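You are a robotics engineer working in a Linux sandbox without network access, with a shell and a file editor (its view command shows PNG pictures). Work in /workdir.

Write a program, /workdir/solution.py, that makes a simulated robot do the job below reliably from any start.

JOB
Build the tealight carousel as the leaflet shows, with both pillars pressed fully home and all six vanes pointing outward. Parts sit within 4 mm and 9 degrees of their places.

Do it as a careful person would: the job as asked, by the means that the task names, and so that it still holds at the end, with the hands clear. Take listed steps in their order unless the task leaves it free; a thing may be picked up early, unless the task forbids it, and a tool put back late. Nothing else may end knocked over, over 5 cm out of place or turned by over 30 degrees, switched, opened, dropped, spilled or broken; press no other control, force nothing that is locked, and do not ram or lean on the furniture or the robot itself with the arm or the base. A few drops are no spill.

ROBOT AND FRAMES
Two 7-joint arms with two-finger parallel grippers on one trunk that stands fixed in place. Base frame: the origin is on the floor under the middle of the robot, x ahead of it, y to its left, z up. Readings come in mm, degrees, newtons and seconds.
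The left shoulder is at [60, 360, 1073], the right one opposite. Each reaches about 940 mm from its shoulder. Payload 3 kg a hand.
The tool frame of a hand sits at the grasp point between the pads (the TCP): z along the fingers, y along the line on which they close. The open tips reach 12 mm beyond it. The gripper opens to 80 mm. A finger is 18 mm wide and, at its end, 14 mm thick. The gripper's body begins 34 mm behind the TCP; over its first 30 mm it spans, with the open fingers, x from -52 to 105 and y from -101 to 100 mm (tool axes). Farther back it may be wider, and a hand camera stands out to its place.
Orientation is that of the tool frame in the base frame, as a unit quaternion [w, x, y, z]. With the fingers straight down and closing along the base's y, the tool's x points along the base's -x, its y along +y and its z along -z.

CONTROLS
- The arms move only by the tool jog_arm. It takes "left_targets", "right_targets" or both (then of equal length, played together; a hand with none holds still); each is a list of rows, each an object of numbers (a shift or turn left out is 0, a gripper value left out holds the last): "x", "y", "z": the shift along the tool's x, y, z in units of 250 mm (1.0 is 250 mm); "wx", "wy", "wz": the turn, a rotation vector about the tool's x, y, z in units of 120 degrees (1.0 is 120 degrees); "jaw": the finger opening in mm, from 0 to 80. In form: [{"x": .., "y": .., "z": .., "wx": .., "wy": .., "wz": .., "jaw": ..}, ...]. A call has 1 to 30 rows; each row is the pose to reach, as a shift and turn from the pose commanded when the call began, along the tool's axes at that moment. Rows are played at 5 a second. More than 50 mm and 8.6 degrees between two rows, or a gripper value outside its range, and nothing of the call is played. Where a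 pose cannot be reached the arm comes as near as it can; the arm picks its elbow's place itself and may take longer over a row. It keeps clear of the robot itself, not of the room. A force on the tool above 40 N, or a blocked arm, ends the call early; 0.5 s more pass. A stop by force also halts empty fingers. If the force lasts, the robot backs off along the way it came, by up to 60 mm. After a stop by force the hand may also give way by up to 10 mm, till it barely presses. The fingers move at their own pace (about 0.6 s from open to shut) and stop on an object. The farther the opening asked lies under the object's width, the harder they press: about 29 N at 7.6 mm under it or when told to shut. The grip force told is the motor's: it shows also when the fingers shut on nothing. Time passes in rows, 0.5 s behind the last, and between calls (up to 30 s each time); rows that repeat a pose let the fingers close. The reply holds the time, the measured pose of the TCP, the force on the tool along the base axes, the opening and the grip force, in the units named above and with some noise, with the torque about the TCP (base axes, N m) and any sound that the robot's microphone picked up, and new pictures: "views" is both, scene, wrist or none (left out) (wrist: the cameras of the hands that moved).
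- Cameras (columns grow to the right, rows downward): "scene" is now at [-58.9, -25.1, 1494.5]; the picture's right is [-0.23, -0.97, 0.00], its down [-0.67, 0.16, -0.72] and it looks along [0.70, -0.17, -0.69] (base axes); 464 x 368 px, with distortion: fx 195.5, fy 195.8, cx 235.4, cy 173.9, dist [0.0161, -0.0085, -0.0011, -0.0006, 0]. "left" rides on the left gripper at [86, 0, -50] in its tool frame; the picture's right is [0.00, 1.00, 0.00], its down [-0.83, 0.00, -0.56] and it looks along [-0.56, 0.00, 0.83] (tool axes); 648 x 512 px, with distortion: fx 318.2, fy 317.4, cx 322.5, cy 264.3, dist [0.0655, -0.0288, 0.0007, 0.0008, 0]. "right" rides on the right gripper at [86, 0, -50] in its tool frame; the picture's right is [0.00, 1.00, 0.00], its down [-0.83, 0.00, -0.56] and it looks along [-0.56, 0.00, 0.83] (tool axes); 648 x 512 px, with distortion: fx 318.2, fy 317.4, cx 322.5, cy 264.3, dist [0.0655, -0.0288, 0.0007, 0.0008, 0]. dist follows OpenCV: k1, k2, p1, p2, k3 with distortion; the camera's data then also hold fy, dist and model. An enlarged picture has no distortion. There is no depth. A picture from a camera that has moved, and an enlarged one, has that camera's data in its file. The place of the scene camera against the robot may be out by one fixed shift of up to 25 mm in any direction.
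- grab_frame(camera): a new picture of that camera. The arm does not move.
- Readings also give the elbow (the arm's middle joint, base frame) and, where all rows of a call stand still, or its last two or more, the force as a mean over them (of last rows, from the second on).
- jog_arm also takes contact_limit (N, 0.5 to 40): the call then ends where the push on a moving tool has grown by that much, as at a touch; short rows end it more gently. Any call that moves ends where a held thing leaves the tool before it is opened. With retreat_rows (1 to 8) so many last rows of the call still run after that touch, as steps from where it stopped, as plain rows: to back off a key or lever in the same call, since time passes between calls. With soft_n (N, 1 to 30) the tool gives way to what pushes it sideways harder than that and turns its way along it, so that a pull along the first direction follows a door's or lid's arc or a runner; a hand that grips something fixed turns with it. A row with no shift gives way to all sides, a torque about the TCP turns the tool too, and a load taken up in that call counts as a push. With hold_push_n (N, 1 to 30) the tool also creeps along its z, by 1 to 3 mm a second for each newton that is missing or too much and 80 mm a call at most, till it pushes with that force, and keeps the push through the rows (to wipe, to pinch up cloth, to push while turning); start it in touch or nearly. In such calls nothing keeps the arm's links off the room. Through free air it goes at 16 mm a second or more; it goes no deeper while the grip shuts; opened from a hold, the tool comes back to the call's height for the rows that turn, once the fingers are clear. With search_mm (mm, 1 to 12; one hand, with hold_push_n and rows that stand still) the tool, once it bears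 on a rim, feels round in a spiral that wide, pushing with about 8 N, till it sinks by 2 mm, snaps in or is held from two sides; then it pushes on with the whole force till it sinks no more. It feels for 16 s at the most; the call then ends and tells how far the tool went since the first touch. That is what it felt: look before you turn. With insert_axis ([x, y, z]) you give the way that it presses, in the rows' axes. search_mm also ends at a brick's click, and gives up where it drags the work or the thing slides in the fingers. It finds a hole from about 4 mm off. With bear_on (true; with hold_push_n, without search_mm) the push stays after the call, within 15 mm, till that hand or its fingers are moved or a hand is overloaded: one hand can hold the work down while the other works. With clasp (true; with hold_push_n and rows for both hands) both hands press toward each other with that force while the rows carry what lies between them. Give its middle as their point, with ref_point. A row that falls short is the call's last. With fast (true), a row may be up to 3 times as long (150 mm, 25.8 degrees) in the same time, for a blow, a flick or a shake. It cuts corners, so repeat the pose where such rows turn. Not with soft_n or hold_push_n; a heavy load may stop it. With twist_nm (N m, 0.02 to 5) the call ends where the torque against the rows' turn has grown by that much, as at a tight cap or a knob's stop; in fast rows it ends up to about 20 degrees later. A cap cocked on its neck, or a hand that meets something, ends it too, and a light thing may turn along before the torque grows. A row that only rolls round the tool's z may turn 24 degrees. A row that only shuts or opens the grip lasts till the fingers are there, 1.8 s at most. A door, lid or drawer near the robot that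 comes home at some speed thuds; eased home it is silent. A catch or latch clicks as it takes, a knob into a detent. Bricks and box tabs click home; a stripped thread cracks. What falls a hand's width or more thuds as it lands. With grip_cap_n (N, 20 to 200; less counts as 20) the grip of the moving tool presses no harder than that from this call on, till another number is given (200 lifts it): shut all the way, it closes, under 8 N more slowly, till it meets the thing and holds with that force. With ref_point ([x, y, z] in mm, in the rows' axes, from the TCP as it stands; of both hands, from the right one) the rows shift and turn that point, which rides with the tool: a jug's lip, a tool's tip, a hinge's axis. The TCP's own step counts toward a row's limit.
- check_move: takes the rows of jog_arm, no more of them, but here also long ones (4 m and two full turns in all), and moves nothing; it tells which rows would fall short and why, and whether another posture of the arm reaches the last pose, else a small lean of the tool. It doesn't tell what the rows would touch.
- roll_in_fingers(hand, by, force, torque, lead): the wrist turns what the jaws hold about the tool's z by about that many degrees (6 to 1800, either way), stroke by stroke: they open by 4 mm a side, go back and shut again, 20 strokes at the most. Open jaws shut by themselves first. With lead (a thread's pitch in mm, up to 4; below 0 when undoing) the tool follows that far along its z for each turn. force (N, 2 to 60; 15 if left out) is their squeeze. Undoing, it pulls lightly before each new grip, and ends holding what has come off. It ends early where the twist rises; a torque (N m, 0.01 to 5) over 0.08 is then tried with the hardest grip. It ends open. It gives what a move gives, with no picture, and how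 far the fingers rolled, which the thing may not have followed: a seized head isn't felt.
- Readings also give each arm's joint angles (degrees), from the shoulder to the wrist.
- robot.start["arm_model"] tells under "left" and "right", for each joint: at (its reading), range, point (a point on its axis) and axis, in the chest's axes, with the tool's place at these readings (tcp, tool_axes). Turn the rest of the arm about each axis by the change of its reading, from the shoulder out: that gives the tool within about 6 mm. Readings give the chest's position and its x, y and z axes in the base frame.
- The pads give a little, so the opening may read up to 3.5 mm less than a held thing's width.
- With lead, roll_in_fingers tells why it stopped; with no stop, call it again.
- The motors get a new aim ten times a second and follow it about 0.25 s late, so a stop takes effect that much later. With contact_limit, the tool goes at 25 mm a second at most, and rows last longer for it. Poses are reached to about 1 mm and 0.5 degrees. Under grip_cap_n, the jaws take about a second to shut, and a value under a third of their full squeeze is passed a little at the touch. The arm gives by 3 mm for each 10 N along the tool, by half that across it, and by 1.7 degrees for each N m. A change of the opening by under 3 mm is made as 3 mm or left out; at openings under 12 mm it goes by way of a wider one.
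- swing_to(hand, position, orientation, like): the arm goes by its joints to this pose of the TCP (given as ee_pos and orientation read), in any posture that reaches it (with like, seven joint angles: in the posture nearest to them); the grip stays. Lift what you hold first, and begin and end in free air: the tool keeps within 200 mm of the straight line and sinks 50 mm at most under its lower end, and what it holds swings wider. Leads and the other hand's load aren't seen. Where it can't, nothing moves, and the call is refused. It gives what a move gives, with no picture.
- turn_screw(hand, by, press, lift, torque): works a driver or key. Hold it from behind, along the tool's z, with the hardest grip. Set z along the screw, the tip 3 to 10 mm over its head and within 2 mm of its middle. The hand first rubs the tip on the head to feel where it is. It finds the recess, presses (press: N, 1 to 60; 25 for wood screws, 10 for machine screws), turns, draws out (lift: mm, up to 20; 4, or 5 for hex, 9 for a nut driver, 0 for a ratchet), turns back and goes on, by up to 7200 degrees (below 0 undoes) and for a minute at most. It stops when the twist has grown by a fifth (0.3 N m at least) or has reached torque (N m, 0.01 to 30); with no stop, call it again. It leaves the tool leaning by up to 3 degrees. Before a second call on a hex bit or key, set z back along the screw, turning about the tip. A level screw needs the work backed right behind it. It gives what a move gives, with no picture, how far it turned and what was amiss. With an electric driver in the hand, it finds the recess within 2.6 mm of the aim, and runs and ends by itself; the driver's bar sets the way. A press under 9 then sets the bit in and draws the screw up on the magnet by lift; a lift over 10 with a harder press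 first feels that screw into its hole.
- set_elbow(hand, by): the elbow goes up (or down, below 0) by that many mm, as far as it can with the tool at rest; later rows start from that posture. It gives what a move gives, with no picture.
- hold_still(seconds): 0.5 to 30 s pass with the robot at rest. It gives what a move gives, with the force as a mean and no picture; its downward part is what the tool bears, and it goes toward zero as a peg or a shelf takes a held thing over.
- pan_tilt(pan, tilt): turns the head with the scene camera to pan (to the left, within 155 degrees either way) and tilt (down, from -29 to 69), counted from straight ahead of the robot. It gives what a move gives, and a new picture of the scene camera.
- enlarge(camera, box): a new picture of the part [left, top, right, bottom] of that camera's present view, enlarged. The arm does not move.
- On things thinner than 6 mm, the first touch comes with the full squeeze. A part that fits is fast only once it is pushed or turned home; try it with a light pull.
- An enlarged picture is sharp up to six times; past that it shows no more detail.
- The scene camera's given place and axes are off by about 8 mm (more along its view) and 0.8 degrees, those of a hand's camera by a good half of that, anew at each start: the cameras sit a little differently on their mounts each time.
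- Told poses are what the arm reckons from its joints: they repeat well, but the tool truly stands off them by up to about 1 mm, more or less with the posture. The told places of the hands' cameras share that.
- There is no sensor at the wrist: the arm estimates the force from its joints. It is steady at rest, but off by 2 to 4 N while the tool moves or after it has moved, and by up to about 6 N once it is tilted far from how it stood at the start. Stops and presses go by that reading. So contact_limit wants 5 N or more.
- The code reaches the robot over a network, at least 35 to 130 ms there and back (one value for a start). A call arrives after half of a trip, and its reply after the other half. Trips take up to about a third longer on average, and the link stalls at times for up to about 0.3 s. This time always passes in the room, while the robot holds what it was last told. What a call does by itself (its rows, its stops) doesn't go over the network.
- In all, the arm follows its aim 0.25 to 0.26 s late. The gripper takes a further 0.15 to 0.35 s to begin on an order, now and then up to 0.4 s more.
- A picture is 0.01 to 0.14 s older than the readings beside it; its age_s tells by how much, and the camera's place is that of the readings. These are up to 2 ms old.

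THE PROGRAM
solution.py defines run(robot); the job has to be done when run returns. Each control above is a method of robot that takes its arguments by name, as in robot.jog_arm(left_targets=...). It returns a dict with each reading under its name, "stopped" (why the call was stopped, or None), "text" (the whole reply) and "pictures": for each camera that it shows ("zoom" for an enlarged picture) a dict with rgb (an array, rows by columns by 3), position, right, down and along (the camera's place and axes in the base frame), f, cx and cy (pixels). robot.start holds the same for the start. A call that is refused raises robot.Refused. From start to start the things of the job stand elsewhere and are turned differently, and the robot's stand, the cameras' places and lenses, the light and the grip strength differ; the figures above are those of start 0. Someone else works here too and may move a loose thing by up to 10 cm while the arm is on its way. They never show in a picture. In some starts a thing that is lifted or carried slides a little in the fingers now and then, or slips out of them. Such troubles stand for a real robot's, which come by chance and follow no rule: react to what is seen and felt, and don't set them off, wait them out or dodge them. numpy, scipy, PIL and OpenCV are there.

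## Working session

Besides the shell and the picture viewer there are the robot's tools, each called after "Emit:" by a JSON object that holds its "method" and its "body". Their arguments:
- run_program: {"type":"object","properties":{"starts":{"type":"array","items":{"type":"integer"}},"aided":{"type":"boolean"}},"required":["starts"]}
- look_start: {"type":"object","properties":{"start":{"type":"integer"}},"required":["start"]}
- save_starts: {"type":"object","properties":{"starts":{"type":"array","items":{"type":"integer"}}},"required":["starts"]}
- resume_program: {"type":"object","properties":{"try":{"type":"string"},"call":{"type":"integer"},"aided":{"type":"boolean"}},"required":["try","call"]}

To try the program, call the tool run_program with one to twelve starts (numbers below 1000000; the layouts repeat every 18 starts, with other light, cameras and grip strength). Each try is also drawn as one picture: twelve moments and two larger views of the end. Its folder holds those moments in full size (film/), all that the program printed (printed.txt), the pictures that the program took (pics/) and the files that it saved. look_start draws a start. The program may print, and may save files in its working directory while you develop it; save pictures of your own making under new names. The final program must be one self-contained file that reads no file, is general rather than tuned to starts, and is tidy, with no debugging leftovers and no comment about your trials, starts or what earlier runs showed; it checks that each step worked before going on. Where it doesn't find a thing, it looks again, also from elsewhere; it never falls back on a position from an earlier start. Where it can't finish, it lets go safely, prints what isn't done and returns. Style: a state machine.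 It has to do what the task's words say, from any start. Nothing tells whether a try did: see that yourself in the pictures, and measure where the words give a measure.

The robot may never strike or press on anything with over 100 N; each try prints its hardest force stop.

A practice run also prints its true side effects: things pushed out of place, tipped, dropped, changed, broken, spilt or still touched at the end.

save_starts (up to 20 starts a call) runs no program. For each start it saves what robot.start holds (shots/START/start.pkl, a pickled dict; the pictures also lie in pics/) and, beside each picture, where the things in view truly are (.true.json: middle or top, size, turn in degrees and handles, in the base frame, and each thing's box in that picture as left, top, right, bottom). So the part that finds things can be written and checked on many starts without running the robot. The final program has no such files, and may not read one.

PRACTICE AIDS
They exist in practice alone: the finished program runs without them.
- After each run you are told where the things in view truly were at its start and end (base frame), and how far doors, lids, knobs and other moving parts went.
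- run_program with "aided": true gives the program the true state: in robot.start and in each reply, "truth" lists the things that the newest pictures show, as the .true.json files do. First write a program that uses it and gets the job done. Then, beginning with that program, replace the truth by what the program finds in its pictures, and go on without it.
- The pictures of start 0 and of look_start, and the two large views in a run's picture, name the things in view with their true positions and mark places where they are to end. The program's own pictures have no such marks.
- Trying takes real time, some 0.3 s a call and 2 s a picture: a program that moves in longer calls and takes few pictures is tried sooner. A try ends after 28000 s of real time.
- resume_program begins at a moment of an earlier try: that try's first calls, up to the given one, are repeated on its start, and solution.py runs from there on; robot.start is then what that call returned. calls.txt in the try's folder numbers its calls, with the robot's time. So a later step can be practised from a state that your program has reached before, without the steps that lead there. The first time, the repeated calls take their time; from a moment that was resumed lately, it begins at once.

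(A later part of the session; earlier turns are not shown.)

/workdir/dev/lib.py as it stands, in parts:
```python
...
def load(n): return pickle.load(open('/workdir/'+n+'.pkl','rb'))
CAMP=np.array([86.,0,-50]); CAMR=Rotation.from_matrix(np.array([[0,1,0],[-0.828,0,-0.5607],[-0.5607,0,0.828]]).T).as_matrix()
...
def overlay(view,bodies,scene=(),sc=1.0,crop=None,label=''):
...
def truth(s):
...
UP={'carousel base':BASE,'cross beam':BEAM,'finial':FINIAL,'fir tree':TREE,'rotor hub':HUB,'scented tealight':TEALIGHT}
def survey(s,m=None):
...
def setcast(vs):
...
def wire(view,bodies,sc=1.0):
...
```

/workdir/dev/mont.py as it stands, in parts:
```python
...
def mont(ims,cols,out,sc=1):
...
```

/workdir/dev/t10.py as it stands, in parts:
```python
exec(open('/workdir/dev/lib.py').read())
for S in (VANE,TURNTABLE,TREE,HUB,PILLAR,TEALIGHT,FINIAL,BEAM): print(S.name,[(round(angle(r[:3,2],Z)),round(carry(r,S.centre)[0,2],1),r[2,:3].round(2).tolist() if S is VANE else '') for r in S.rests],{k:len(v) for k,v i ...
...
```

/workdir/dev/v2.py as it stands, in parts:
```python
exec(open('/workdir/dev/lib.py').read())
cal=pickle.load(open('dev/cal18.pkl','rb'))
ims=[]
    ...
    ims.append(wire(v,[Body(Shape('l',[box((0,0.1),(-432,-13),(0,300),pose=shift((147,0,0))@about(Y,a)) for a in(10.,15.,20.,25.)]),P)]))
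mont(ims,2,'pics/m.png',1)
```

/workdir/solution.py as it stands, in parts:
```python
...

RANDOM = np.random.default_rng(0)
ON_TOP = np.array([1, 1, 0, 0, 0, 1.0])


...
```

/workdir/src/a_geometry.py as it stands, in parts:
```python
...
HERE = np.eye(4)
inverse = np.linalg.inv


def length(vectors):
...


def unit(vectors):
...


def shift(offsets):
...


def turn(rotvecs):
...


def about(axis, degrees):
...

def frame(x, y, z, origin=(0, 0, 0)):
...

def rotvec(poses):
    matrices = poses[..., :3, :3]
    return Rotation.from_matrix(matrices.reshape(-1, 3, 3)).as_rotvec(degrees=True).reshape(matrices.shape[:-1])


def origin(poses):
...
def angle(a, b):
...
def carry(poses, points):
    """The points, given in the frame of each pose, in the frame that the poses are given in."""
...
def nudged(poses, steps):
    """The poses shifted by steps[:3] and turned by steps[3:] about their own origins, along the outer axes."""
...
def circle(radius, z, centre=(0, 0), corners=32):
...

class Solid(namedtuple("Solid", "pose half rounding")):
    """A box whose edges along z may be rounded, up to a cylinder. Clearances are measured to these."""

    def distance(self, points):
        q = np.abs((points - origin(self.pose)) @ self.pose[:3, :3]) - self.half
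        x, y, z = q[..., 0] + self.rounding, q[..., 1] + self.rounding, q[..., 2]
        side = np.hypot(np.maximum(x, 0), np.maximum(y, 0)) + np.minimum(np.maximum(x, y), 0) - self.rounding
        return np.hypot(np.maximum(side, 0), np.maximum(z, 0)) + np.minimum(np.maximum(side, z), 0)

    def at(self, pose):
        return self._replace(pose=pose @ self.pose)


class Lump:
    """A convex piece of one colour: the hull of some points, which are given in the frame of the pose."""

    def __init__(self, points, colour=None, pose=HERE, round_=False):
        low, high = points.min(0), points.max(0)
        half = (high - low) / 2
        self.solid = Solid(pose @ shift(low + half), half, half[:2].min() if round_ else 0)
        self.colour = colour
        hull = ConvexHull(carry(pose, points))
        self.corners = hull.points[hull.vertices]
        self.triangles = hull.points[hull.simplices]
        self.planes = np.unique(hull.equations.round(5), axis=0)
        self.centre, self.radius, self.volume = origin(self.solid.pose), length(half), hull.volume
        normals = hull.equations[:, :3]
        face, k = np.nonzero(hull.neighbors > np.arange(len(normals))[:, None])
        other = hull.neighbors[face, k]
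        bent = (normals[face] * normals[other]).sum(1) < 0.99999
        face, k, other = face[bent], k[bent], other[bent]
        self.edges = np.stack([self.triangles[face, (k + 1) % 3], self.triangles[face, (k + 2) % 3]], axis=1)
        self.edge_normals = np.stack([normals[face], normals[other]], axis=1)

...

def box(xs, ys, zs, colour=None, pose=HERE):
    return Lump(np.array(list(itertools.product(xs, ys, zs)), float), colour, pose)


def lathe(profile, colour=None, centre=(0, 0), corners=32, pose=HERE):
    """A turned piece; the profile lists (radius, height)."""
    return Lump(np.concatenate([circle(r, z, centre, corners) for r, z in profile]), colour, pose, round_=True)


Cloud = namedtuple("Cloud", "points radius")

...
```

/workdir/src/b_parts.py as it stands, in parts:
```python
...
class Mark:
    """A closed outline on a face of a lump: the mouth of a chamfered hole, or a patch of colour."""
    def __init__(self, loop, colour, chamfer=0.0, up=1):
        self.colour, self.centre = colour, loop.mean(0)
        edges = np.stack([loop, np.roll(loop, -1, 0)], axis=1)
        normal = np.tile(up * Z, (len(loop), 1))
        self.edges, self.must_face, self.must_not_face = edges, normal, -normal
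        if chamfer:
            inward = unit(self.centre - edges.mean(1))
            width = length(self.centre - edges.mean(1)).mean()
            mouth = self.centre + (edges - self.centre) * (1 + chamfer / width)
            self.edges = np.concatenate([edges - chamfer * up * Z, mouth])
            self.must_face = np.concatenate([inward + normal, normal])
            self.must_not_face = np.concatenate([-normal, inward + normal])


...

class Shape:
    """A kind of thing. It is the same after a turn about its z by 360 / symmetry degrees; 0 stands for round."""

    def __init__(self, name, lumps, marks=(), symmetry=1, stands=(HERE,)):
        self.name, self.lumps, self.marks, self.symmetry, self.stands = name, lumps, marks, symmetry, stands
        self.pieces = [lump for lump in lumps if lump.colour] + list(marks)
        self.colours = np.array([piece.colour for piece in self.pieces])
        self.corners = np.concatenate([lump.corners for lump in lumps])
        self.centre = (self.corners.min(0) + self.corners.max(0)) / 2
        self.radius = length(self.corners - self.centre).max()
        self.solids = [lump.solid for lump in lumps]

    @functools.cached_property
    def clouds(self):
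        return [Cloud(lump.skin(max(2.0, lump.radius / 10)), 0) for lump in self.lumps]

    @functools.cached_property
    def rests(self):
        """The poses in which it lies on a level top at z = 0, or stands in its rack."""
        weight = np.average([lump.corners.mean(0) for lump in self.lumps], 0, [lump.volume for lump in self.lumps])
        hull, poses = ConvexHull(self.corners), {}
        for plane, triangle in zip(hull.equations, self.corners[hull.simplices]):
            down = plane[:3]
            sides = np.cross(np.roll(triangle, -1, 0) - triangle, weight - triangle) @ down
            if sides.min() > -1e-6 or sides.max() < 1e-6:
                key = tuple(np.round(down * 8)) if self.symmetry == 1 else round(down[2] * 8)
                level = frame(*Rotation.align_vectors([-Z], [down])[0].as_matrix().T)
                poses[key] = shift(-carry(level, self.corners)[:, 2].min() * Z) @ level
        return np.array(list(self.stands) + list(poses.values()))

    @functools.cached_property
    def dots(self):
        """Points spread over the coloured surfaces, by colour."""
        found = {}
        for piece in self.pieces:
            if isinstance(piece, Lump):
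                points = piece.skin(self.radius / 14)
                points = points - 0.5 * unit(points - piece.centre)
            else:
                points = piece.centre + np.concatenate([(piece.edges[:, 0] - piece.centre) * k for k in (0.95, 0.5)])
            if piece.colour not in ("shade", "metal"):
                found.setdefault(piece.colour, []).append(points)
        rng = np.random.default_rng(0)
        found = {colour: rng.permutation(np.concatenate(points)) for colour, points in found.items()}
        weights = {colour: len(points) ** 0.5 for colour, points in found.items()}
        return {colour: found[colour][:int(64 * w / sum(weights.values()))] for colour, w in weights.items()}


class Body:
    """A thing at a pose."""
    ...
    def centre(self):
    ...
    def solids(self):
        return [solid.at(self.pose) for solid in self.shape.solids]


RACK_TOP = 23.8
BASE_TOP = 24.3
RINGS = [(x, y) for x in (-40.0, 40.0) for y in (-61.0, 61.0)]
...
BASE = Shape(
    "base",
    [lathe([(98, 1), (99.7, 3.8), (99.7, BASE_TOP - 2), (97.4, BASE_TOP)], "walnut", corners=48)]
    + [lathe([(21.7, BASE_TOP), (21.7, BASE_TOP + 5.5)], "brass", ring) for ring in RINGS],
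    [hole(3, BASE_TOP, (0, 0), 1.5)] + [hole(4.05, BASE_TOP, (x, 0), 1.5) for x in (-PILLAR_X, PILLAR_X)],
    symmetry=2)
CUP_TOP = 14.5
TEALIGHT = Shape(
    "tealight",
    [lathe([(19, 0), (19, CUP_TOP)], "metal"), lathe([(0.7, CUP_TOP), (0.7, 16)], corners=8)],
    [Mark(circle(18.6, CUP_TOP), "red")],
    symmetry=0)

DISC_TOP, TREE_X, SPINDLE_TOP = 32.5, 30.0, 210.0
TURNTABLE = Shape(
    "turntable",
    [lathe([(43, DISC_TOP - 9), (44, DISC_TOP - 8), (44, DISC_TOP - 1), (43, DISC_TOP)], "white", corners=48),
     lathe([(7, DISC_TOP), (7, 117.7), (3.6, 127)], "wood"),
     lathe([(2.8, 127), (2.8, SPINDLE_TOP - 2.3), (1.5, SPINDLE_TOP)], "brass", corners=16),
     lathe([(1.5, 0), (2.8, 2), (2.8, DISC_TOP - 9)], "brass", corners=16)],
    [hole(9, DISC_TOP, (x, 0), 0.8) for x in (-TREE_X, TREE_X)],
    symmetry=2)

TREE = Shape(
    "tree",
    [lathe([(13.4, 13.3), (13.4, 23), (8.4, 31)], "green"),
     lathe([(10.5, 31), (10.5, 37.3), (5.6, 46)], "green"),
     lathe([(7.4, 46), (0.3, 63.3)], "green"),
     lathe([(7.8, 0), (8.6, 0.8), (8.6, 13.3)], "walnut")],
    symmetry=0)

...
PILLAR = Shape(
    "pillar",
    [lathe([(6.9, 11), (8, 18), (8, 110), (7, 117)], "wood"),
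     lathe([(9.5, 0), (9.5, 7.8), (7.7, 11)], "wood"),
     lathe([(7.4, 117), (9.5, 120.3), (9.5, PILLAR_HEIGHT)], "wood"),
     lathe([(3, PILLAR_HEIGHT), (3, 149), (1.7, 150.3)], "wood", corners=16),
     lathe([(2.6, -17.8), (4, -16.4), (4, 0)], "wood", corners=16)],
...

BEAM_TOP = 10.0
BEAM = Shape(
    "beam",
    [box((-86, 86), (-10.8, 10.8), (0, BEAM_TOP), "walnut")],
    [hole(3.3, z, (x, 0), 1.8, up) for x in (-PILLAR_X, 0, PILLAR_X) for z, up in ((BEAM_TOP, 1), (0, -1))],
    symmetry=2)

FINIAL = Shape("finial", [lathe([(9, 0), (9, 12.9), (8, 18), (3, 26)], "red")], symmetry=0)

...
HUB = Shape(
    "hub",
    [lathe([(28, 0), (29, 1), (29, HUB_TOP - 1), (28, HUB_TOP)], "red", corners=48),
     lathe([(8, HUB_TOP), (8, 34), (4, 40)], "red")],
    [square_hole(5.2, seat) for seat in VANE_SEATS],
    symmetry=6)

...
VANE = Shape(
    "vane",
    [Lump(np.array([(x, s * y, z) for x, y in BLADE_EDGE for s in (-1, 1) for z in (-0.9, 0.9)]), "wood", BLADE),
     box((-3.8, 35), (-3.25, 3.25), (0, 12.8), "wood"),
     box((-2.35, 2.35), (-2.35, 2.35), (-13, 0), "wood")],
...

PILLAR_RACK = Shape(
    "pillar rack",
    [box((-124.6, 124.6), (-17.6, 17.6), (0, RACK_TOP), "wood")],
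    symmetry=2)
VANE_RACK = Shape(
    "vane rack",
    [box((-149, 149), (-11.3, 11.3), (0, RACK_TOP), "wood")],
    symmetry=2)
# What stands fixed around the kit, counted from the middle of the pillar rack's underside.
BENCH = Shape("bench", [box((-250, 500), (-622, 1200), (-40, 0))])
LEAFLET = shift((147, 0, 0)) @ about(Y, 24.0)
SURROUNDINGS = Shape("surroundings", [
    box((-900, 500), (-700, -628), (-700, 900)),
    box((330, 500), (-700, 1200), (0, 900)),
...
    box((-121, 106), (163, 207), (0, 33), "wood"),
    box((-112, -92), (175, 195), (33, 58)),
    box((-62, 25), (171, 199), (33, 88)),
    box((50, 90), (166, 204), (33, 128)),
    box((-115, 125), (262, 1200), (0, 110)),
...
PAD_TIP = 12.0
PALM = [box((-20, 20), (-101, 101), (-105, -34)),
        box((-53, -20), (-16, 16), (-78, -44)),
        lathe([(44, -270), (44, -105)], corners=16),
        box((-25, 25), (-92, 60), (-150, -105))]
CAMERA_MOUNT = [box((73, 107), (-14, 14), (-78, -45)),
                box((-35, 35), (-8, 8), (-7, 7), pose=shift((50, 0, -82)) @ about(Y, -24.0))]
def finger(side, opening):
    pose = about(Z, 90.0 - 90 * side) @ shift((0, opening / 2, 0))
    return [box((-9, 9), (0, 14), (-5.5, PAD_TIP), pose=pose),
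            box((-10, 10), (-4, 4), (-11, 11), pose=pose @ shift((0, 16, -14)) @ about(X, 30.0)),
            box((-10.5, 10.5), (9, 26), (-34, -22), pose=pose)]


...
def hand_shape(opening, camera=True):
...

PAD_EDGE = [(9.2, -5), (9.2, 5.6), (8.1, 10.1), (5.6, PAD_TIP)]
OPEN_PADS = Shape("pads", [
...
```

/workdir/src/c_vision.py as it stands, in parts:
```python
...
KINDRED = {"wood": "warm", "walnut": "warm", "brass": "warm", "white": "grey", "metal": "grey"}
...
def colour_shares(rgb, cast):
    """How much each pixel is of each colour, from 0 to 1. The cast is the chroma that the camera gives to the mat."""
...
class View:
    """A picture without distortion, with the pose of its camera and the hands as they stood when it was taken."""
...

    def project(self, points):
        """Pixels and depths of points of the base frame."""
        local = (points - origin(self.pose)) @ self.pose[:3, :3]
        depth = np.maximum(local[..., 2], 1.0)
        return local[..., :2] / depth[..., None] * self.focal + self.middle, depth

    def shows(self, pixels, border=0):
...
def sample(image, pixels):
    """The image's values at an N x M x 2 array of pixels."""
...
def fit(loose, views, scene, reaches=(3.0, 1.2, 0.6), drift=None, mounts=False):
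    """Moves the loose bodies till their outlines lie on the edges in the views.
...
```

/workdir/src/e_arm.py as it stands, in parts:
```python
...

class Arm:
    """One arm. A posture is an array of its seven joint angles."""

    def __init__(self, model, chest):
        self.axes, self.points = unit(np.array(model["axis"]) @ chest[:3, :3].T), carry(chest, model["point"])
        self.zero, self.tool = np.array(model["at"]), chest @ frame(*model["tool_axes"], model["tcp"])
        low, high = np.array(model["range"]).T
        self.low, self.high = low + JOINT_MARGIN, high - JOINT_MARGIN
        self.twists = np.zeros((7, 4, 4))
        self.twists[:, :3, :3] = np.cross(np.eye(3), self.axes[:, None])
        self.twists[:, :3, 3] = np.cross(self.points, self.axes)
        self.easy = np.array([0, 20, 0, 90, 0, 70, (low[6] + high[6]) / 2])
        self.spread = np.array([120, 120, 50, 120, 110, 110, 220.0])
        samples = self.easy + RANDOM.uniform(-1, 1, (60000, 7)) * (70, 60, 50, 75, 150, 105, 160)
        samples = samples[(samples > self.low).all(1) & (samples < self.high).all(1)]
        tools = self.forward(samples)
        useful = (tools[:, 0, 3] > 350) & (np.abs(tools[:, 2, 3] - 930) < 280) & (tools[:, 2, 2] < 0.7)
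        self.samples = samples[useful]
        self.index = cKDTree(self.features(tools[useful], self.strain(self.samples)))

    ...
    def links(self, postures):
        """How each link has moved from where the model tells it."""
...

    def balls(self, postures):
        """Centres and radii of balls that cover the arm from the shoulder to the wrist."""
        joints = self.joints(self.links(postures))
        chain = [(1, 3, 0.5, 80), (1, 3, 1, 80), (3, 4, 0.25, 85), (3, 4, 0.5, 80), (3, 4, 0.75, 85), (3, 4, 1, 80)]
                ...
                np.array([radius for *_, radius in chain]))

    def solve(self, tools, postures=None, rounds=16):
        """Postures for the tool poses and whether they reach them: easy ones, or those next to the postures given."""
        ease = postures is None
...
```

```bash
cd /workdir && python3 - <<'E'
p='/workdir/src/a_geometry.py'; s=open(p).read()
a=s.index('class Solid('); b=s.index('class Lump:')
s=s[:a]+'''class Solids(namedtuple("Solids", "poses halves roundings")):
    """Boxes whose edges along z may be rounded, up to a cylinder. The poses may stand for many placings of them."""

    def at(self, poses):
        return self._replace(poses=poses[..., None, :, :] @ self.poses)


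def joined(groups):
    placings = np.broadcast_shapes(*(group.poses.shape[:-3] for group in groups))
    poses = [np.broadcast_to(group.poses, placings + group.poses.shape[-3:]) for group in groups]
    return Solids(np.concatenate(poses, -3), *(np.concatenate([group[k] for group in groups]) for k in (1, 2)))


def nearest_inside(points, halves, roundings):
    """The point of a solid that is nearest to each point, in the solid's own frame."""
    core = halves - roundings[..., None] * (1, 1, 0)
    clipped = np.clip(points, -core, core)
    rest = (points - clipped) * (1, 1, 0)
    return clipped + rest * np.minimum(1, roundings / (length(rest) + 1e-9))[..., None]


def separation(a, b):
    """The gap between each solid of a and its partner in b, or a little less; below 0 where they overlap."""
    axes = a.poses[:, :3, :3].swapaxes(1, 2) @ b.poses[:, :3, :3]
    far = centre = np.einsum("ki,kij->kj", origin(b.poses) - origin(a.poses), a.poses[:, :3, :3])
    for _ in range(3):
        near = nearest_inside(far, a.halves, a.roundings)
        far = nearest_inside(np.einsum("ki,kij->kj", near - centre, axes), b.halves, b.roundings)
        far = centre + np.einsum("kij,kj->ki", axes, far)
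    faces = np.concatenate([np.broadcast_to(np.eye(3), axes.shape), axes.swapaxes(1, 2)], 1)
    edges = np.cross(faces[:, :3, None], faces[:, None, 3:]).reshape(-1, 9, 3)
    ways = unit(np.concatenate([faces, edges, (far - near)[:, None]], 1) + 1e-6)
    gaps = np.abs(ways @ centre[..., None])[..., 0]
    for solids, own in ((a, np.abs(ways)), (b, np.abs(ways @ axes))):
        rounded_off = own[..., 0] + own[..., 1] - np.hypot(own[..., 0], own[..., 1])
        gaps -= (own @ solids.halves[..., None])[..., 0] - solids.roundings[:, None] * rounded_off
    return gaps.max(1)


def clearances(movers, others, cap=15.0):
    """For each placing of the movers, their gap to each of the other solids, up to the cap."""
    count = len(movers.poses)
    gaps = np.full((count, len(others.halves)), cap)
    poses = np.broadcast_to(others.poses, (count,) + others.poses.shape[-3:])
    pairs = [np.zeros((3, 0), int)]
    for k, (half, rounding) in enumerate(zip(others.halves, others.roundings)):
        local = (origin(movers.poses) - origin(poses[:, k, None])) @ poses[:, k, :3, :3]
        placing, mover = np.nonzero(length(np.maximum(np.abs(local) - half, 0)) < length(movers.halves) + cap)
        pairs.append([placing, mover, np.full(len(mover), k)])
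    pairs = np.hstack(pairs)
    for start in range(0, pairs.shape[1], 4000):
        placing, mover, k = pairs[:, start:start + 4000]
        a = Solids(movers.poses[placing, mover], movers.halves[mover], movers.roundings[mover])
        np.minimum.at(gaps, (placing, k), separation(a, Solids(poses[placing, k], others.halves[k], others.roundings[k])))
    return gaps


'''+s[b:]
s=s.replace('''    def __init__(self, points, colour=None, pose=HERE, round_=False):''','''    def __init__(self, points, colour=None, pose=HERE, rounding=0.0):''')
s=s.replace('''        self.solid = Solid(pose @ shift(low + half), half, half[:2].min() if round_ else 0)''','''        self.solids = Solids(pose @ shift([low + half]), half[None], np.array([min(rounding, *half[:2])]))''')
s=s.replace("origin(self.solid.pose), length(half), hull.volume","origin(self.solids.poses[0]), length(half)").replace("self.centre, self.radius, self.volume =","self.centre, self.radius =")
s=s.replace('''def box(xs, ys, zs, colour=None, pose=HERE):
    return Lump(np.array(list(itertools.product(xs, ys, zs)), float), colour, pose)''','''def box(xs, ys, zs, colour=None, pose=HERE, rounding=0.0):
    return Lump(np.array(list(itertools.product(xs, ys, zs)), float), colour, pose, rounding)''')
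s=s.replace("colour, pose, round_=True)","colour, pose, np.inf)")
s=s[:s.index('Cloud = namedtuple')].rstrip()+'\n'
s=s.replace('''def rotvec(poses):''','''def levelled(up):
    """The shortest turn that brings this direction to the vertical."""
    return about(unit(np.cross(up, Z) + 1e-6 * X), angle(np.asarray(up, float), Z))


def rotvec(poses):''')
s=s.replace("inverse = np.linalg.inv\n","RANDOM = np.random.default_rng(0)\ninverse = np.linalg.inv\n")
s=s.replace("for k, (half, rounding) in enumerate(zip(others.halves, others.roundings)):","for k, half in enumerate(others.halves):")
open(p,'w').write(s)

p='/workdir/src/b_parts.py'; s=open(p).read()
a=s.index('class Shape:'); b=s.index('    @functools.cached_property\n    def dots')
s=s[:a]+'''class Shape:
    """A kind of thing. It is the same after a turn about its z by 360 / symmetry degrees; 0 stands for round.

    usual and fallen list which of its directions may point up while it lies on a level top; racked is its pose over
    the top while it stands in its rack.
    """

    def __init__(self, name, lumps, marks=(), symmetry=1, usual=(Z,), fallen=(), racked=None):
        self.name, self.lumps, self.marks, self.symmetry = name, lumps, marks, symmetry
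        self.pieces = [lump for lump in lumps if lump.colour] + list(marks)
        self.colours = np.array([piece.colour for piece in self.pieces])
        self.corners = np.concatenate([lump.corners for lump in lumps])
        self.centre = (self.corners.min(0) + self.corners.max(0)) / 2
        self.radius = length(self.corners - self.centre).max()
        self.solids = joined([lump.solids for lump in lumps])
        self.turns = about(Z, np.linspace(0, 360, symmetry or 24, endpoint=False))
        self.usual = [self.grounded(levelled(up)) for up in usual]
        self.fallen = [self.grounded(levelled(up)) for up in fallen]
        self.racked = [] if racked is None else [racked]

    def grounded(self, poses):
        return shift(np.multiply.outer(-carry(poses, self.corners)[..., 2].min(-1), Z)) @ poses

'''+s[b:]
s=s.replace("        return [solid.at(self.pose) for solid in self.shape.solids]","        return self.shape.solids.at(self.pose)")
s=s.replace('''RACK_TOP = 23.8
''','''def tipped(*degrees):
    return [about(Y, a)[:3, 2] for a in degrees]


RACK_TOP = 23.8
''')
s=s.replace('''    [Mark(circle(18.6, CUP_TOP), "red")],
    symmetry=0)''','''    [Mark(circle(18.6, CUP_TOP), "red")],
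    symmetry=0, fallen=tipped(180, 90))''')
s=s.replace('''for x in (-TREE_X, TREE_X)],
    symmetry=2)''','''for x in (-TREE_X, TREE_X)],
    symmetry=2, usual=tipped(0, 29.3), fallen=tipped(103))''')
s=s.replace('''(8.6, 13.3)], "walnut")],
    symmetry=0)''','''(8.6, 13.3)], "walnut")],
    symmetry=0, fallen=tipped(101, 68))''')
s=s.replace("symmetry=0, stands=[shift(RACK_TOP * Z)])","symmetry=0, usual=(), fallen=tipped(90), racked=shift(RACK_TOP * Z))")
s=s.replace('''((BEAM_TOP, 1), (0, -1))],
    symmetry=2)''','''((BEAM_TOP, 1), (0, -1))],
    symmetry=2, fallen=[Y])''')
s=s.replace('''(3, 26)], "red")], symmetry=0)''','''(3, 26)], "red")], symmetry=0, fallen=tipped(95))''')
s=s.replace("    symmetry=6)","    symmetry=6, fallen=tipped(135))")
s=s.replace("    stands=[shift(RACK_TOP * Z) @ about(Y, 3.5)])",'''    usual=[(0.14, -0.99, 0.1), (-0.19, -0.46, 0.87), (-0.12, 0.47, -0.88)],
    fallen=[(0, 0.73, -0.69), (0, -0.88, 0.47)], racked=shift(RACK_TOP * Z) @ about(Y, 3.5))''')
open(p,'w').write(s)
E
cat > src/d_search.py <<'E'
# ---------------------------------------------------------------------------------------------------------------------
# Vision: finding things by their colour
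# ---------------------------------------------------------------------------------------------------------------------

ON_TOP, ANY_WAY = np.array([1, 1, 0, 0, 0, 1.0]), np.ones(6)


def silhouettes(view, bodies, margin, colours=None):
    """The mask of the bodies' pieces in the view (of these colours only, if given), widened by the margin in mm."""
    mask = np.zeros(view.rgb.shape[:2], np.uint8)
    for body in bodies:
        for piece in body.shape.lumps + list(body.shape.marks):
            if colours is None or piece.colour in colours:
                pixels, depth = view.project(carry(body.pose, piece.corners))
                if depth.min() > 10 and (pixels.max(0) > 0).all() and (pixels.min(0) < view.size).all():
                    hull = cv2.convexHull(pixels.round().astype(np.int32))
                    cv2.fillConvexPoly(mask, hull, 1)
                    cv2.polylines(mask, [hull], True, 1, int(2 * margin * view.focal / depth.mean()) + 1)
    return mask > 0


class Evidence:
    """Where a view shows a shape's colours that the known bodies don't account for."""

    def __init__(self, view, shape, known, margin=2.0):
        self.view, self.maps = view, {}
        hidden = silhouettes(view, view.blockers, 2.0)
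        covered = silhouettes(view, [body for body in known if body.shape.pieces], margin) | (view.shares["grey"] < 0.5)
        for colour in shape.dots:
            alike = ("wood", "walnut", "brass") if KINDRED.get(colour) == "warm" else (colour,)
            explained = silhouettes(view, known, margin, alike) & (view.shares[KINDRED.get(colour, colour)] > 0.3)
            own = (view.shares[colour] > 0.45) & ~explained & ~hidden
            floor = np.where(covered, -0.3, -0.3 if colour == "white" else -1.0)
            floor[explained | hidden] = 0
            away = cv2.distanceTransform((~own).astype(np.uint8), cv2.DIST_L2, 3) / view.focal
            self.maps[colour] = np.dstack([np.minimum(away, 1), floor]).astype(np.float32)

    def rate(self, points, colour, blur):
        """1 for points on the colour, -1 for points more than blur off it, and 0 where the view can't tell."""
        pixels, depth = self.view.project(points)
        away, floor = np.moveaxis(sample(self.maps[colour], pixels), -1, 0)
        shown = self.view.shows(pixels) & (depth > 20)
        value = np.maximum(1 - 2 * away * depth / blur, floor) * shown
        return value, shown * np.where(value == 0, 0.4, 1)


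def rating(shape, poses, evidence, blur=2.0):
    """How well the shape at each pose agrees with the colours in the views, from -1 to 1."""
    total, seen, count = 0, 0, 0
    for colour, dots in shape.dots.items():
        points = carry(poses, dots).astype(np.float32)
        count += len(dots)
        for source in evidence:
            value, shown = source.rate(points, colour, blur)
            total, seen = total + value.sum(1), seen + shown.sum(1)
    return total / np.maximum(seen, 0.6 * count * min(3, len(evidence)))


def improved(shape, poses, freedom, evidence, start, floor=-np.inf, keep=40):
    """The best of the poses, with their ratings, after a random descent that begins with steps of the start size."""
    scale = freedom * ([0.6] * 3 + [36 / shape.radius] * 3)
    for i, size in enumerate(np.geomspace(start, 0.4, 14)):
        scores = rating(shape, poses, evidence, 1.5 * size + 1)
        scores -= 0.05 * np.maximum(floor - carry(poses, shape.corners[::3])[..., 2].min(1), 0)
        best = scores.reshape(6, -1).argmax(0) * keep + np.arange(keep) if i else np.arange(len(poses))
        best = best[np.argsort(-scores[best])][:keep if size > start / 3 else 12]
        leaders, scores, keep = poses[best], scores[best], len(best)
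        steps = RANDOM.normal(size=(6 * keep, 6)) * scale * size
        steps[:keep] = 0
        poses = nudged(np.tile(leaders @ shift(shape.centre), (6, 1, 1)), steps) @ shift(-shape.centre)
    return leaders, scores


def onto_colour(shape, poses, evidence, area):
    """The poses shifted sideways so that the shape covers spots of its colour within the area."""
    colour, dots = next(iter(shape.dots.items()))
    anchors = carry(poses, dots)[np.arange(len(poses)), RANDOM.integers(len(dots), size=len(poses))]
    low, high = area
    pitch = max(2.0, np.sqrt(np.prod(high - low) / 16000))
    grid = np.stack(np.meshgrid(np.arange(low[0], high[0], pitch), np.arange(low[1], high[1], pitch)), -1)
    levels, which = np.unique(np.round(anchors[:, 2] / 8) * 8, return_inverse=True)
    offsets = np.zeros_like(anchors)
    for k, level in enumerate(levels):
        spots = np.dstack([grid, np.full(grid.shape[:2], level)])
        value, shown = np.sum([source.rate(spots, colour, 8.0) for source in evidence], 0)
        odds = np.maximum(value / np.maximum(shown, 0.6 * min(3, len(evidence))), 0).ravel() ** 4 + 1e-12
        rows = which == k
        picked = grid.reshape(-1, 2)[RANDOM.choice(len(odds), rows.sum(), p=odds / odds.sum())]
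        offsets[rows, :2] = picked - anchors[rows, :2]
    return shift(offsets) @ poses


def spun(shape, pose, views):
    """The pose turned about the shape's own axis so that its holes lie on the darkest spots."""
    poses = pose @ about(Z, np.arange(0, 360 / shape.symmetry, 1.5))
    contrast = np.zeros(len(poses))
    for view in views:
        light = np.log(cv2.GaussianBlur(view.rgb.mean(2), (0, 0), 1.0) + 10)
        for mark in shape.marks:
            rim = mark.corners - mark.centre
            inner, outer = (view.project(carry(poses, mark.centre + rim * k))[0] for k in (0.6, 1.6))
            step = np.median(sample(light, outer), 1) - sample(light, inner).mean(1)
            contrast += np.clip(step, -0.3, 0.6) * view.shows(outer).all(1)
    return poses[contrast.argmax()]


class Find(namedtuple("Find", "pose colour edges doubt")):
    """A pose, how well the colours and the edges agree with it, and how unlikely it was beforehand."""

    @property
    def score(self):
        return self.colour + self.edges - self.doubt


def on_edges(shape, pose, views, evidence, known, slack, doubt=0.0, drift=None):
    body = Body(shape, pose)
    if shape in (BASE, TURNTABLE, HUB):
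        fit({body: slack}, views, known, (4.0, 2.0), drift)
        body.pose = spun(shape, body.pose, views)
    support = fit({body: slack}, views, known, (4.0, 2.0, 1.0), drift)[0][body]
    return Find(body.pose, rating(shape, body.pose[None], evidence)[0], support, doubt)


def search(shape, views, known, area, top, tumbled=True, count=900):
    """The likeliest pose of one more thing of this shape on the top, within the area (its two corners)."""
    evidence = [Evidence(view, shape, known) for view in views]
    rests = [(rest, ON_TOP, 0.0) for rest in shape.usual + shape.racked]
    if tumbled:
        poses = np.array(shape.usual + shape.fallen)[RANDOM.integers(len(shape.usual + shape.fallen), size=count)]
        askew = shape.grounded(turn(RANDOM.normal(size=(count, 3)) * 20) @ poses)
        rests += [(rest, ON_TOP, 0.12) for rest in shape.fallen]
        rests += [(shift(np.outer(RANDOM.choice([0, 0, 10, BASE_TOP], count), Z)) @ askew, ANY_WAY, 0.18)]
    poses = np.concatenate([shift(top * Z) @ about(Z, RANDOM.uniform(0, 360, count)) @ rest for rest, _, _ in rests])
    leaders = []
    for poses, (_, freedom, doubt) in zip(np.split(onto_colour(shape, poses, evidence, area), len(rests)), rests):
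        poses, scores = improved(shape, poses, freedom, evidence, 8.0, top - 1)
        slack = (3, 3, 1, 1.5, 1.5, 8) if freedom is ON_TOP else (3, 3, 3, 8, 8, 8)
        others = np.flatnonzero(length(origin(poses) - origin(poses[0])) > 10)
        leaders += [(scores[i] - doubt, poses[i], slack, doubt) for i in [0, *others[:1]]]
    leaders.sort(key=lambda leader: -leader[0])
    finds = [on_edges(shape, pose, views, evidence, known, slack, doubt)
             for score, pose, slack, doubt in leaders[:6] if score > leaders[0][0] - 0.3]
    return max(finds, key=lambda find: find.score)
E
python3 - <<'E'
p='/workdir/src/b_parts.py'; s=open(p).read()
s=s.replace("self.colour, self.centre = colour, loop.mean(0)","self.colour, self.corners, self.centre = colour, loop, loop.mean(0)")
s=s.replace("(piece.edges[:, 0] - piece.centre) * k for k in (0.95, 0.5)","(piece.corners - piece.centre) * k for k in (0.95, 0.5)")
s=s.replace('''        rng = np.random.default_rng(0)
        found = {colour: rng.permutation''','''        found = {colour: RANDOM.permutation''')
open(p,'w').write(s)
p='/workdir/src/c_vision.py'; s=open(p).read()
s=s.replace('''    def project(self, points):''','''    @functools.cached_property
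    def shares(self):
        """The picture's colours, with white and black told from the mat by their brightness."""
        rgb = cv2.GaussianBlur(self.rgb, (0, 0), 1.0 if self.focal > 600 else 0.6)
        shares, light = colour_shares(rgb, self.cast), rgb.mean(2)
        mat = np.median(light[shares["grey"] >= np.percentile(shares["grey"], 80)])
        return dict(shares, white=shares["white"] * (light > 1.12 * mat), black=light < 0.45 * mat, brass=shares["wood"])

    def project(self, points):''')
open(p,'w').write(s)
E
cat > dev/t8.py <<'E'
exec(open('/workdir/dev/lib.py').read())
cal=pickle.load(open('dev/cal18.pkl','rb'))
NAME={v:k for k,v in UP.items()}; NAME.update({VANE:'vane',TURNTABLE:'turntable'})
ims=[]
for s in map(int,sys.argv[1:]):
    vs=setcast(survey(s,cal[s][0])); T=truth(s); t0=time.time()
    vs=[vs[i] for i in(0,1,2,3,5,6,7)]
    known=[]; dy=50*(s in(5,12,15)); log=[]; out=[]
    for S,n in [(BASE,1),(VANE_RACK,1),(PILLAR_RACK,1),(BEAM,1),(PILLAR,2),(TURNTABLE,1),(HUB,1),(TEALIGHT,4),(FINIAL,2),(TREE,2),(VANE,6)]:
        for i in range(n):
            f=search(S,vs,known,np.array([[530,-650+dy],[980,(100 if S in(VANE_RACK,PILLAR_RACK) else 175)+dy]]),740,tumbled=S not in(BASE,VANE_RACK,PILLAR_RACK))
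            b=Body(S,f.pose); known.append(b); out.append((S.name,f.pose))
            if S is PILLAR_RACK: known.append(Body(SURROUNDINGS,shift(origin(b.pose))))
            c=[t for t in T if t['name']==NAME.get(S)]; e=min([length(b.centre-t['centre']) for t in c]+[999])
            if e>2.5 or f.doubt or f.colour<0.7 or f.edges<0.65: log.append('%s%s t%d c%.2f e%.2f%s%s'%(S.name[:6],b.centre.round().astype(int).tolist() if e>3 else '',angle(b.pose[:3,2],Z),f.colour,f.edges,' d%.0f'%e if e<20 else '',' ?' if f.doubt else ''))
    print(s,round(time.time()-t0),' | '.join(log).replace(', ',','),flush=True)
    pickle.dump(out,open(f'dev/lay{s}.pkl','wb'))
    ims+=[overlay(vs[i],known,known) for i in(0,2,5)]
mont(ims,3,'pics/m.png',1)
E
export OMP_NUM_THREADS=1 OPENBLAS_NUM_THREADS=1; (python3 dev/t8.py 0 1 5 > /tmp/a.txt 2>&1 &  python3 dev/t8.py 8 12 16 > /tmp/b.txt 2>&1; wait); cat /tmp/a.txt /tmp/b.txt
```

```text
0 16 base t0 c0.64 e0.87 d1 | vane r[749,-410,752] t0 c0.83 e0.88 | pillar[794,-26,752] t0 c0.81 e0.81 | beam t0 c0.68 e0.94 d1 | pillar[690,-26,830] t0 c0.65 e0.82 | pillar[750,-26,830] t0 c0.59 e0.84 | turnta t28 c0.20 e0.95 d1 | tealig t0 c0.73 e0.64 d1 | finial t0 c0.65 e0.99 d1 | finial t0 c0.44 e0.94 d1 | tree t0 c0.43 e0.91 d1 | tree t0 c0.40 e0.93 d0 | vane[827,-454,763] t3 c0.78 e0.86 | vane[877,-538,750] t84 c0.51 e0.48
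1 17 base t0 c0.59 e0.89 d2 | vane r[772,-410,752] t0 c0.86 e0.75 | pillar[795,-26,752] t0 c0.75 e0.80 | beam t0 c0.67 e0.95 d1 | pillar[690,-26,830] t0 c0.63 e0.84 | pillar[750,-26,830] t0 c0.58 e0.83 | turnta t28 c0.36 e0.95 d2 | finial t0 c0.63 e0.97 d1 | tree t0 c0.48 e0.90 d1 | tree t0 c0.46 e0.90 d1 | vane[834,-455,762] t4 c0.74 e0.48 | vane[925,-408,746] t28 c0.62 e0.85
5 17 base t0 c0.64 e0.85 d1 | vane r[750,-361,751] t0 c0.85 e0.93 | pillar[724,25,751] t0 c0.44 e0.53 | beam t0 c0.31 e0.82 d1 | pillar[750,25,829] t0 c0.63 e0.83 | pillar[690,25,830] t0 c0.58 e0.83 | turnta t0 c0.32 e0.94 d2 | tealig t1 c0.66 e0.63 d1 | finial t1 c0.53 e0.97 d1 | tree t0 c0.50 e0.93 d1 | tree t0 c0.48 e0.91 d1 | vane[828,-404,763] t3 c0.81 e0.86 | vane[897,-494,750] t84 c0.59 e0.57
8 16 base t0 c0.65 e0.85 d1 | vane r[750,-410,752] t0 c0.86 e0.64 | pillar[795,-25,751] t0 c0.45 e0.65 | beam t0 c0.58 e0.86 d1 | pillar[690,-25,830] t0 c0.67 e0.83 | pillar[750,-25,830] t0 c0.66 e0.85 | turnta t0 c0.42 e0.95 d1 | tealig t0 c0.88 e0.64 d0 | tealig t1 c0.88 e0.60 d0 | tealig t0 c0.84 e0.65 d1 | tealig t0 c0.61 e0.64 d0 | finial t0 c0.68 e1.00 d1 | finial t0 c0.41 e0.94 d0 | tree t0 c0.52 e0.93 d1 | tree t0 c0.43 e0.92 d0 | vane[880,-454,763] t3 c0.73 e0.79 | vane[768,-561,749] t83 c0.73 e0.80 | vane t22 c0.75 e0.74 d0 ?
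12 17 base t0 c0.61 e0.87 d1 | vane r[750,-360,753] t0 c0.84 e0.91 | pillar[796,25,752] t0 c0.90 e0.89 | beam t0 c0.58 e0.90 d1 | pillar[691,25,830] t0 c0.63 e0.81 | pillar[751,25,830] t0 c0.63 e0.85 | turnta t29 c0.28 e0.95 d1 | tealig t0 c0.88 e0.64 d1 | finial t0 c0.63 e0.87 d0 | tree t0 c0.53 e0.94 d1 | tree t0 c0.39 e0.89 d1 | vane[881,-404,763] t3 c0.77 e0.81 | vane[798,-456,750] t83 c0.84 e0.72
16 17 base t0 c0.64 e0.86 d1 | vane r[750,-410,751] t0 c0.84 e0.88 | pillar[795,-25,752] t0 c0.44 e0.64 | pillar[690,-25,830] t0 c0.69 e0.85 | pillar[750,-25,830] t0 c0.67 e0.86 | turnta t0 c0.55 e0.94 d1 | finial t0 c0.64 e1.00 d1 | tree t0 c0.50 e0.94 d1 | tree t0 c0.38 e0.91 d0 | vane[803,-564,750] t83 c0.82 e0.80 | vane[917,-516,750] t84 c0.67 e0.58
```

```bash
cd /workdir && cat > dev/t11.py <<'E'
exec(open('/workdir/dev/lib.py').read())
for s in (0,3):
  for i in range(9):
    p=load(f'surv/{s}/s{i}'); e,E=p['ee']; C=np.column_stack([p['right'],p['down'],p['along']])
    print(p['hand'],(p['position']-e)@C@CAMR.T,(p['position']-e-E@CAMP),rotvec(frame(*(E.T@C@CAMR.T).T)))
print(p['right'].tolist(),p['position'].tolist())
E
python3 dev/t11.py
```

```text
right [ 86.81   0.67 -49.39] [-0.8  0.8 -0.6] [0.02 0.01 0.07]
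right [ 86.9    0.62 -49.3 ] [-0.9  0.8 -0.7] [0.02 0.   0.1 ]
right [ 86.71   0.75 -49.59] [-0.7  0.9 -0.4] [0.03 0.01 0.08]
right [ 85.39   0.84 -49.92] [-0.83  0.53 -0.22] [-0.14 -0.09  0.08]
right [ 86.65  -0.6  -49.63] [-0.62  0.74 -0.54] [-0.   -0.11 -0.  ]
left [ 85.37   0.55 -49.43] [ 0.6   0.69 -0.63] [ 0.08 -0.04  0.05]
left [ 85.54   0.24 -49.18] [ 0.4   0.3  -0.93] [ 0.03 -0.07  0.01]
left [ 86.62   0.5  -49.56] [ 0.77  0.67 -0.52] [ 0.1  -0.06  0.12]
left [ 86.58  -0.32 -49.45] [ 0.85  0.12 -0.53] [ 0.02 -0.12  0.12]
right [ 85.5   -0.84 -49.83] [ 0.4  -0.73 -0.33] [-0.04 -0.11  0.1 ]
right [ 85.54  -0.7  -50.05] [ 0.3  -0.64 -0.22] [-0.02 -0.18  0.05]
right [ 85.65  -1.08 -50.03] [ 0.2  -1.1  -0.23] [-0.08 -0.17  0.03]
right [ 86.61  -0.49 -49.88] [ 0.36 -0.72 -0.31] [ 0.1  -0.13  0.03]
right [ 85.27  -0.01 -49.81] [-0.03 -0.67 -0.28] [-0.02 -0.06 -0.01]
left [ 86.67  -0.22 -49.63] [-0.8 -0.2 -0.6] [-0.05 -0.15  0.05]
left [ 86.97  -0.15 -49.94] [-1.1 -0.1 -0.3] [-0.02 -0.16  0.05]
left [ 86.01  -0.87 -49.73] [-0.83  0.11 -0.46] [-0.04 -0.13  0.05]
left [ 84.96   0.13 -49.98] [-0.85 -0.29 -0.43] [ 0.07 -0.12  0.07]
[-0.0034, -1.0, 0.0023] [869.6, 130.4, 1120.4]
```

```bash
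cd /workdir && python3 - <<'E'
p='/workdir/src/b_parts.py'; s=open(p).read()
a=s.index('PILLAR_RACK = Shape('); b=s.index('BENCH = Shape')
s=s[:a]+'''# What stands fixed on the bench and around it, counted from the middle of the pillar rack's underside.
RACKS = Shape("racks", [
    box((-124.6, 124.6), (-17.6, 17.6), (0, RACK_TOP), "wood"),
    box((-194, 104), (-396.3, -373.7), (0, RACK_TOP), "wood"),
    box((-120.2, 105.2), (163.1, 206.9), (0, 33), "wood")])
'''+s[b:]
s=s.replace('''    box((-121, 106), (163, 207), (0, 33), "wood"),\n''','')
s=s.replace('''    box((-900, 500), (-700, -628), (-700, 900)),''','''    box((-900, 500), (-700, -622), (-700, 900)),''')
s=s.replace("LEAFLET = shift((147, 0, 0))","LEAFLET = shift((143, 0, 0))")
s=s.replace('''    box((0, 40), (-432, -13), (0, 400), pose=LEAFLET),
    box((0, 40), (193, 620), (0, 400), pose=LEAFLET),
    box((-112, -92), (175, 195), (33, 58)),
    box((-62, 25), (171, 199), (33, 88)),
    box((50, 90), (166, 204), (33, 128)),
    box((-115, 125), (262, 1200), (0, 110)),''','''    box((0, 40), (-436, -9), (0, 400), pose=LEAFLET),
    box((0, 40), (189, 620), (0, 400), pose=LEAFLET),
    box((-116, -90), (172, 198), (33, 60)),
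    box((-64, 28), (168, 202), (33, 92)),
    box((47, 93), (162, 208), (33, 132), rounding=20),
    box((-85, 125), (255, 1200), (0, 110)),''')
s=s.replace('''    return [box((-9, 9), (0, 14), (-5.5, PAD_TIP), pose=pose),''','''    return [box((-9.2, 9.2), (-PAD_TIP, 5.5), (0, 14), pose=pose @ about(X, -90.0), rounding=4.5),''')
s=s.replace('''PAD_EDGE = [''','''def hand_solids(tools, openings):
    """The solids of a hand at each tool pose. The first is one pad, the fourth the other."""
    shut = hand_shape(0).solids
    sides = np.array([1, 1, 1, -1, -1, -1] + [0] * len(PALM + CAMERA_MOUNT))
    spread = shift(np.multiply.outer(openings, sides)[..., None] * Y / 2)
    return shut._replace(poses=tools[..., None, :, :] @ spread @ shut.poses)


PAD_EDGE = [''')
open(p,'w').write(s)

p='/workdir/src/e_arm.py'; s=open(p).read()
a=s.index('    def balls('); b=s.index('    def solve(')
s=s[:a]+'''    def solids(self, postures):
        moves = self.links(postures)
        return joined([shape.solids.at(moves[..., link, :, :]) for link, shape in self.shapes.items()])

    def bodies(self, posture):
        moves = self.links(posture)
        return [Body(shape, moves[link]) for link, shape in self.shapes.items()]

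'''+s[b:]
s=s.replace('''        self.easy = np''','''        shoulder, _, upper, elbow, wrist = self.points[:5]
        across, bend = self.axes[5], self.axes[3]
        self.shapes = {
            2: Shape("upper arm", [tube(shoulder, upper, 75), tube(elbow - 115 * bend, elbow + 115 * bend, 65)]),
            4: Shape("forearm", [tube(wrist - 400 * self.axes[4], wrist - 170 * self.axes[4], 66),
                                 tube(wrist + 75 * across - 240 * self.axes[4], wrist + 75 * across, 52),
                                 tube(wrist - 58 * across, wrist + 135 * across, 58)]),
            5: Shape("wrist", [tube(wrist, self.points[6] - 107 * self.axes[6], 58)])}
        self.easy = np''')
s=s.replace('''class Arm:''','''def tube(start, end, radius):
    pose = shift(start) @ inverse(levelled(end - start))
    return lathe([(radius, 0), (radius, length(end - start))], corners=12, pose=pose)


class Arm:''')
open(p,'w').write(s)
E
cat > dev/v3.py <<'E'
exec(open('/workdir/dev/lib.py').read())
ims=[]
for s in (0,5,11,13):
    st=load(f'shots/{s}/start'); chest=frame(*st['chest axes'],st['chest position']); p=st['pictures']['scene']
    v=View(p,frame(p['right'],p['down'],p['along'],p['position']),'x',np.zeros(2)); B=[]
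    for h in('left','right'):
        A=Arm(st['arm_model'][h],chest); B+=A.bodies(A.zero)[1:]+[Body(hand_shape(80),A.tool)]
    ims.append(wire(v,B,2)[::-1,::-1])
mont(ims,2,'pics/m.png',1)
E
python3 dev/v3.py
```

```text
(no output)
```

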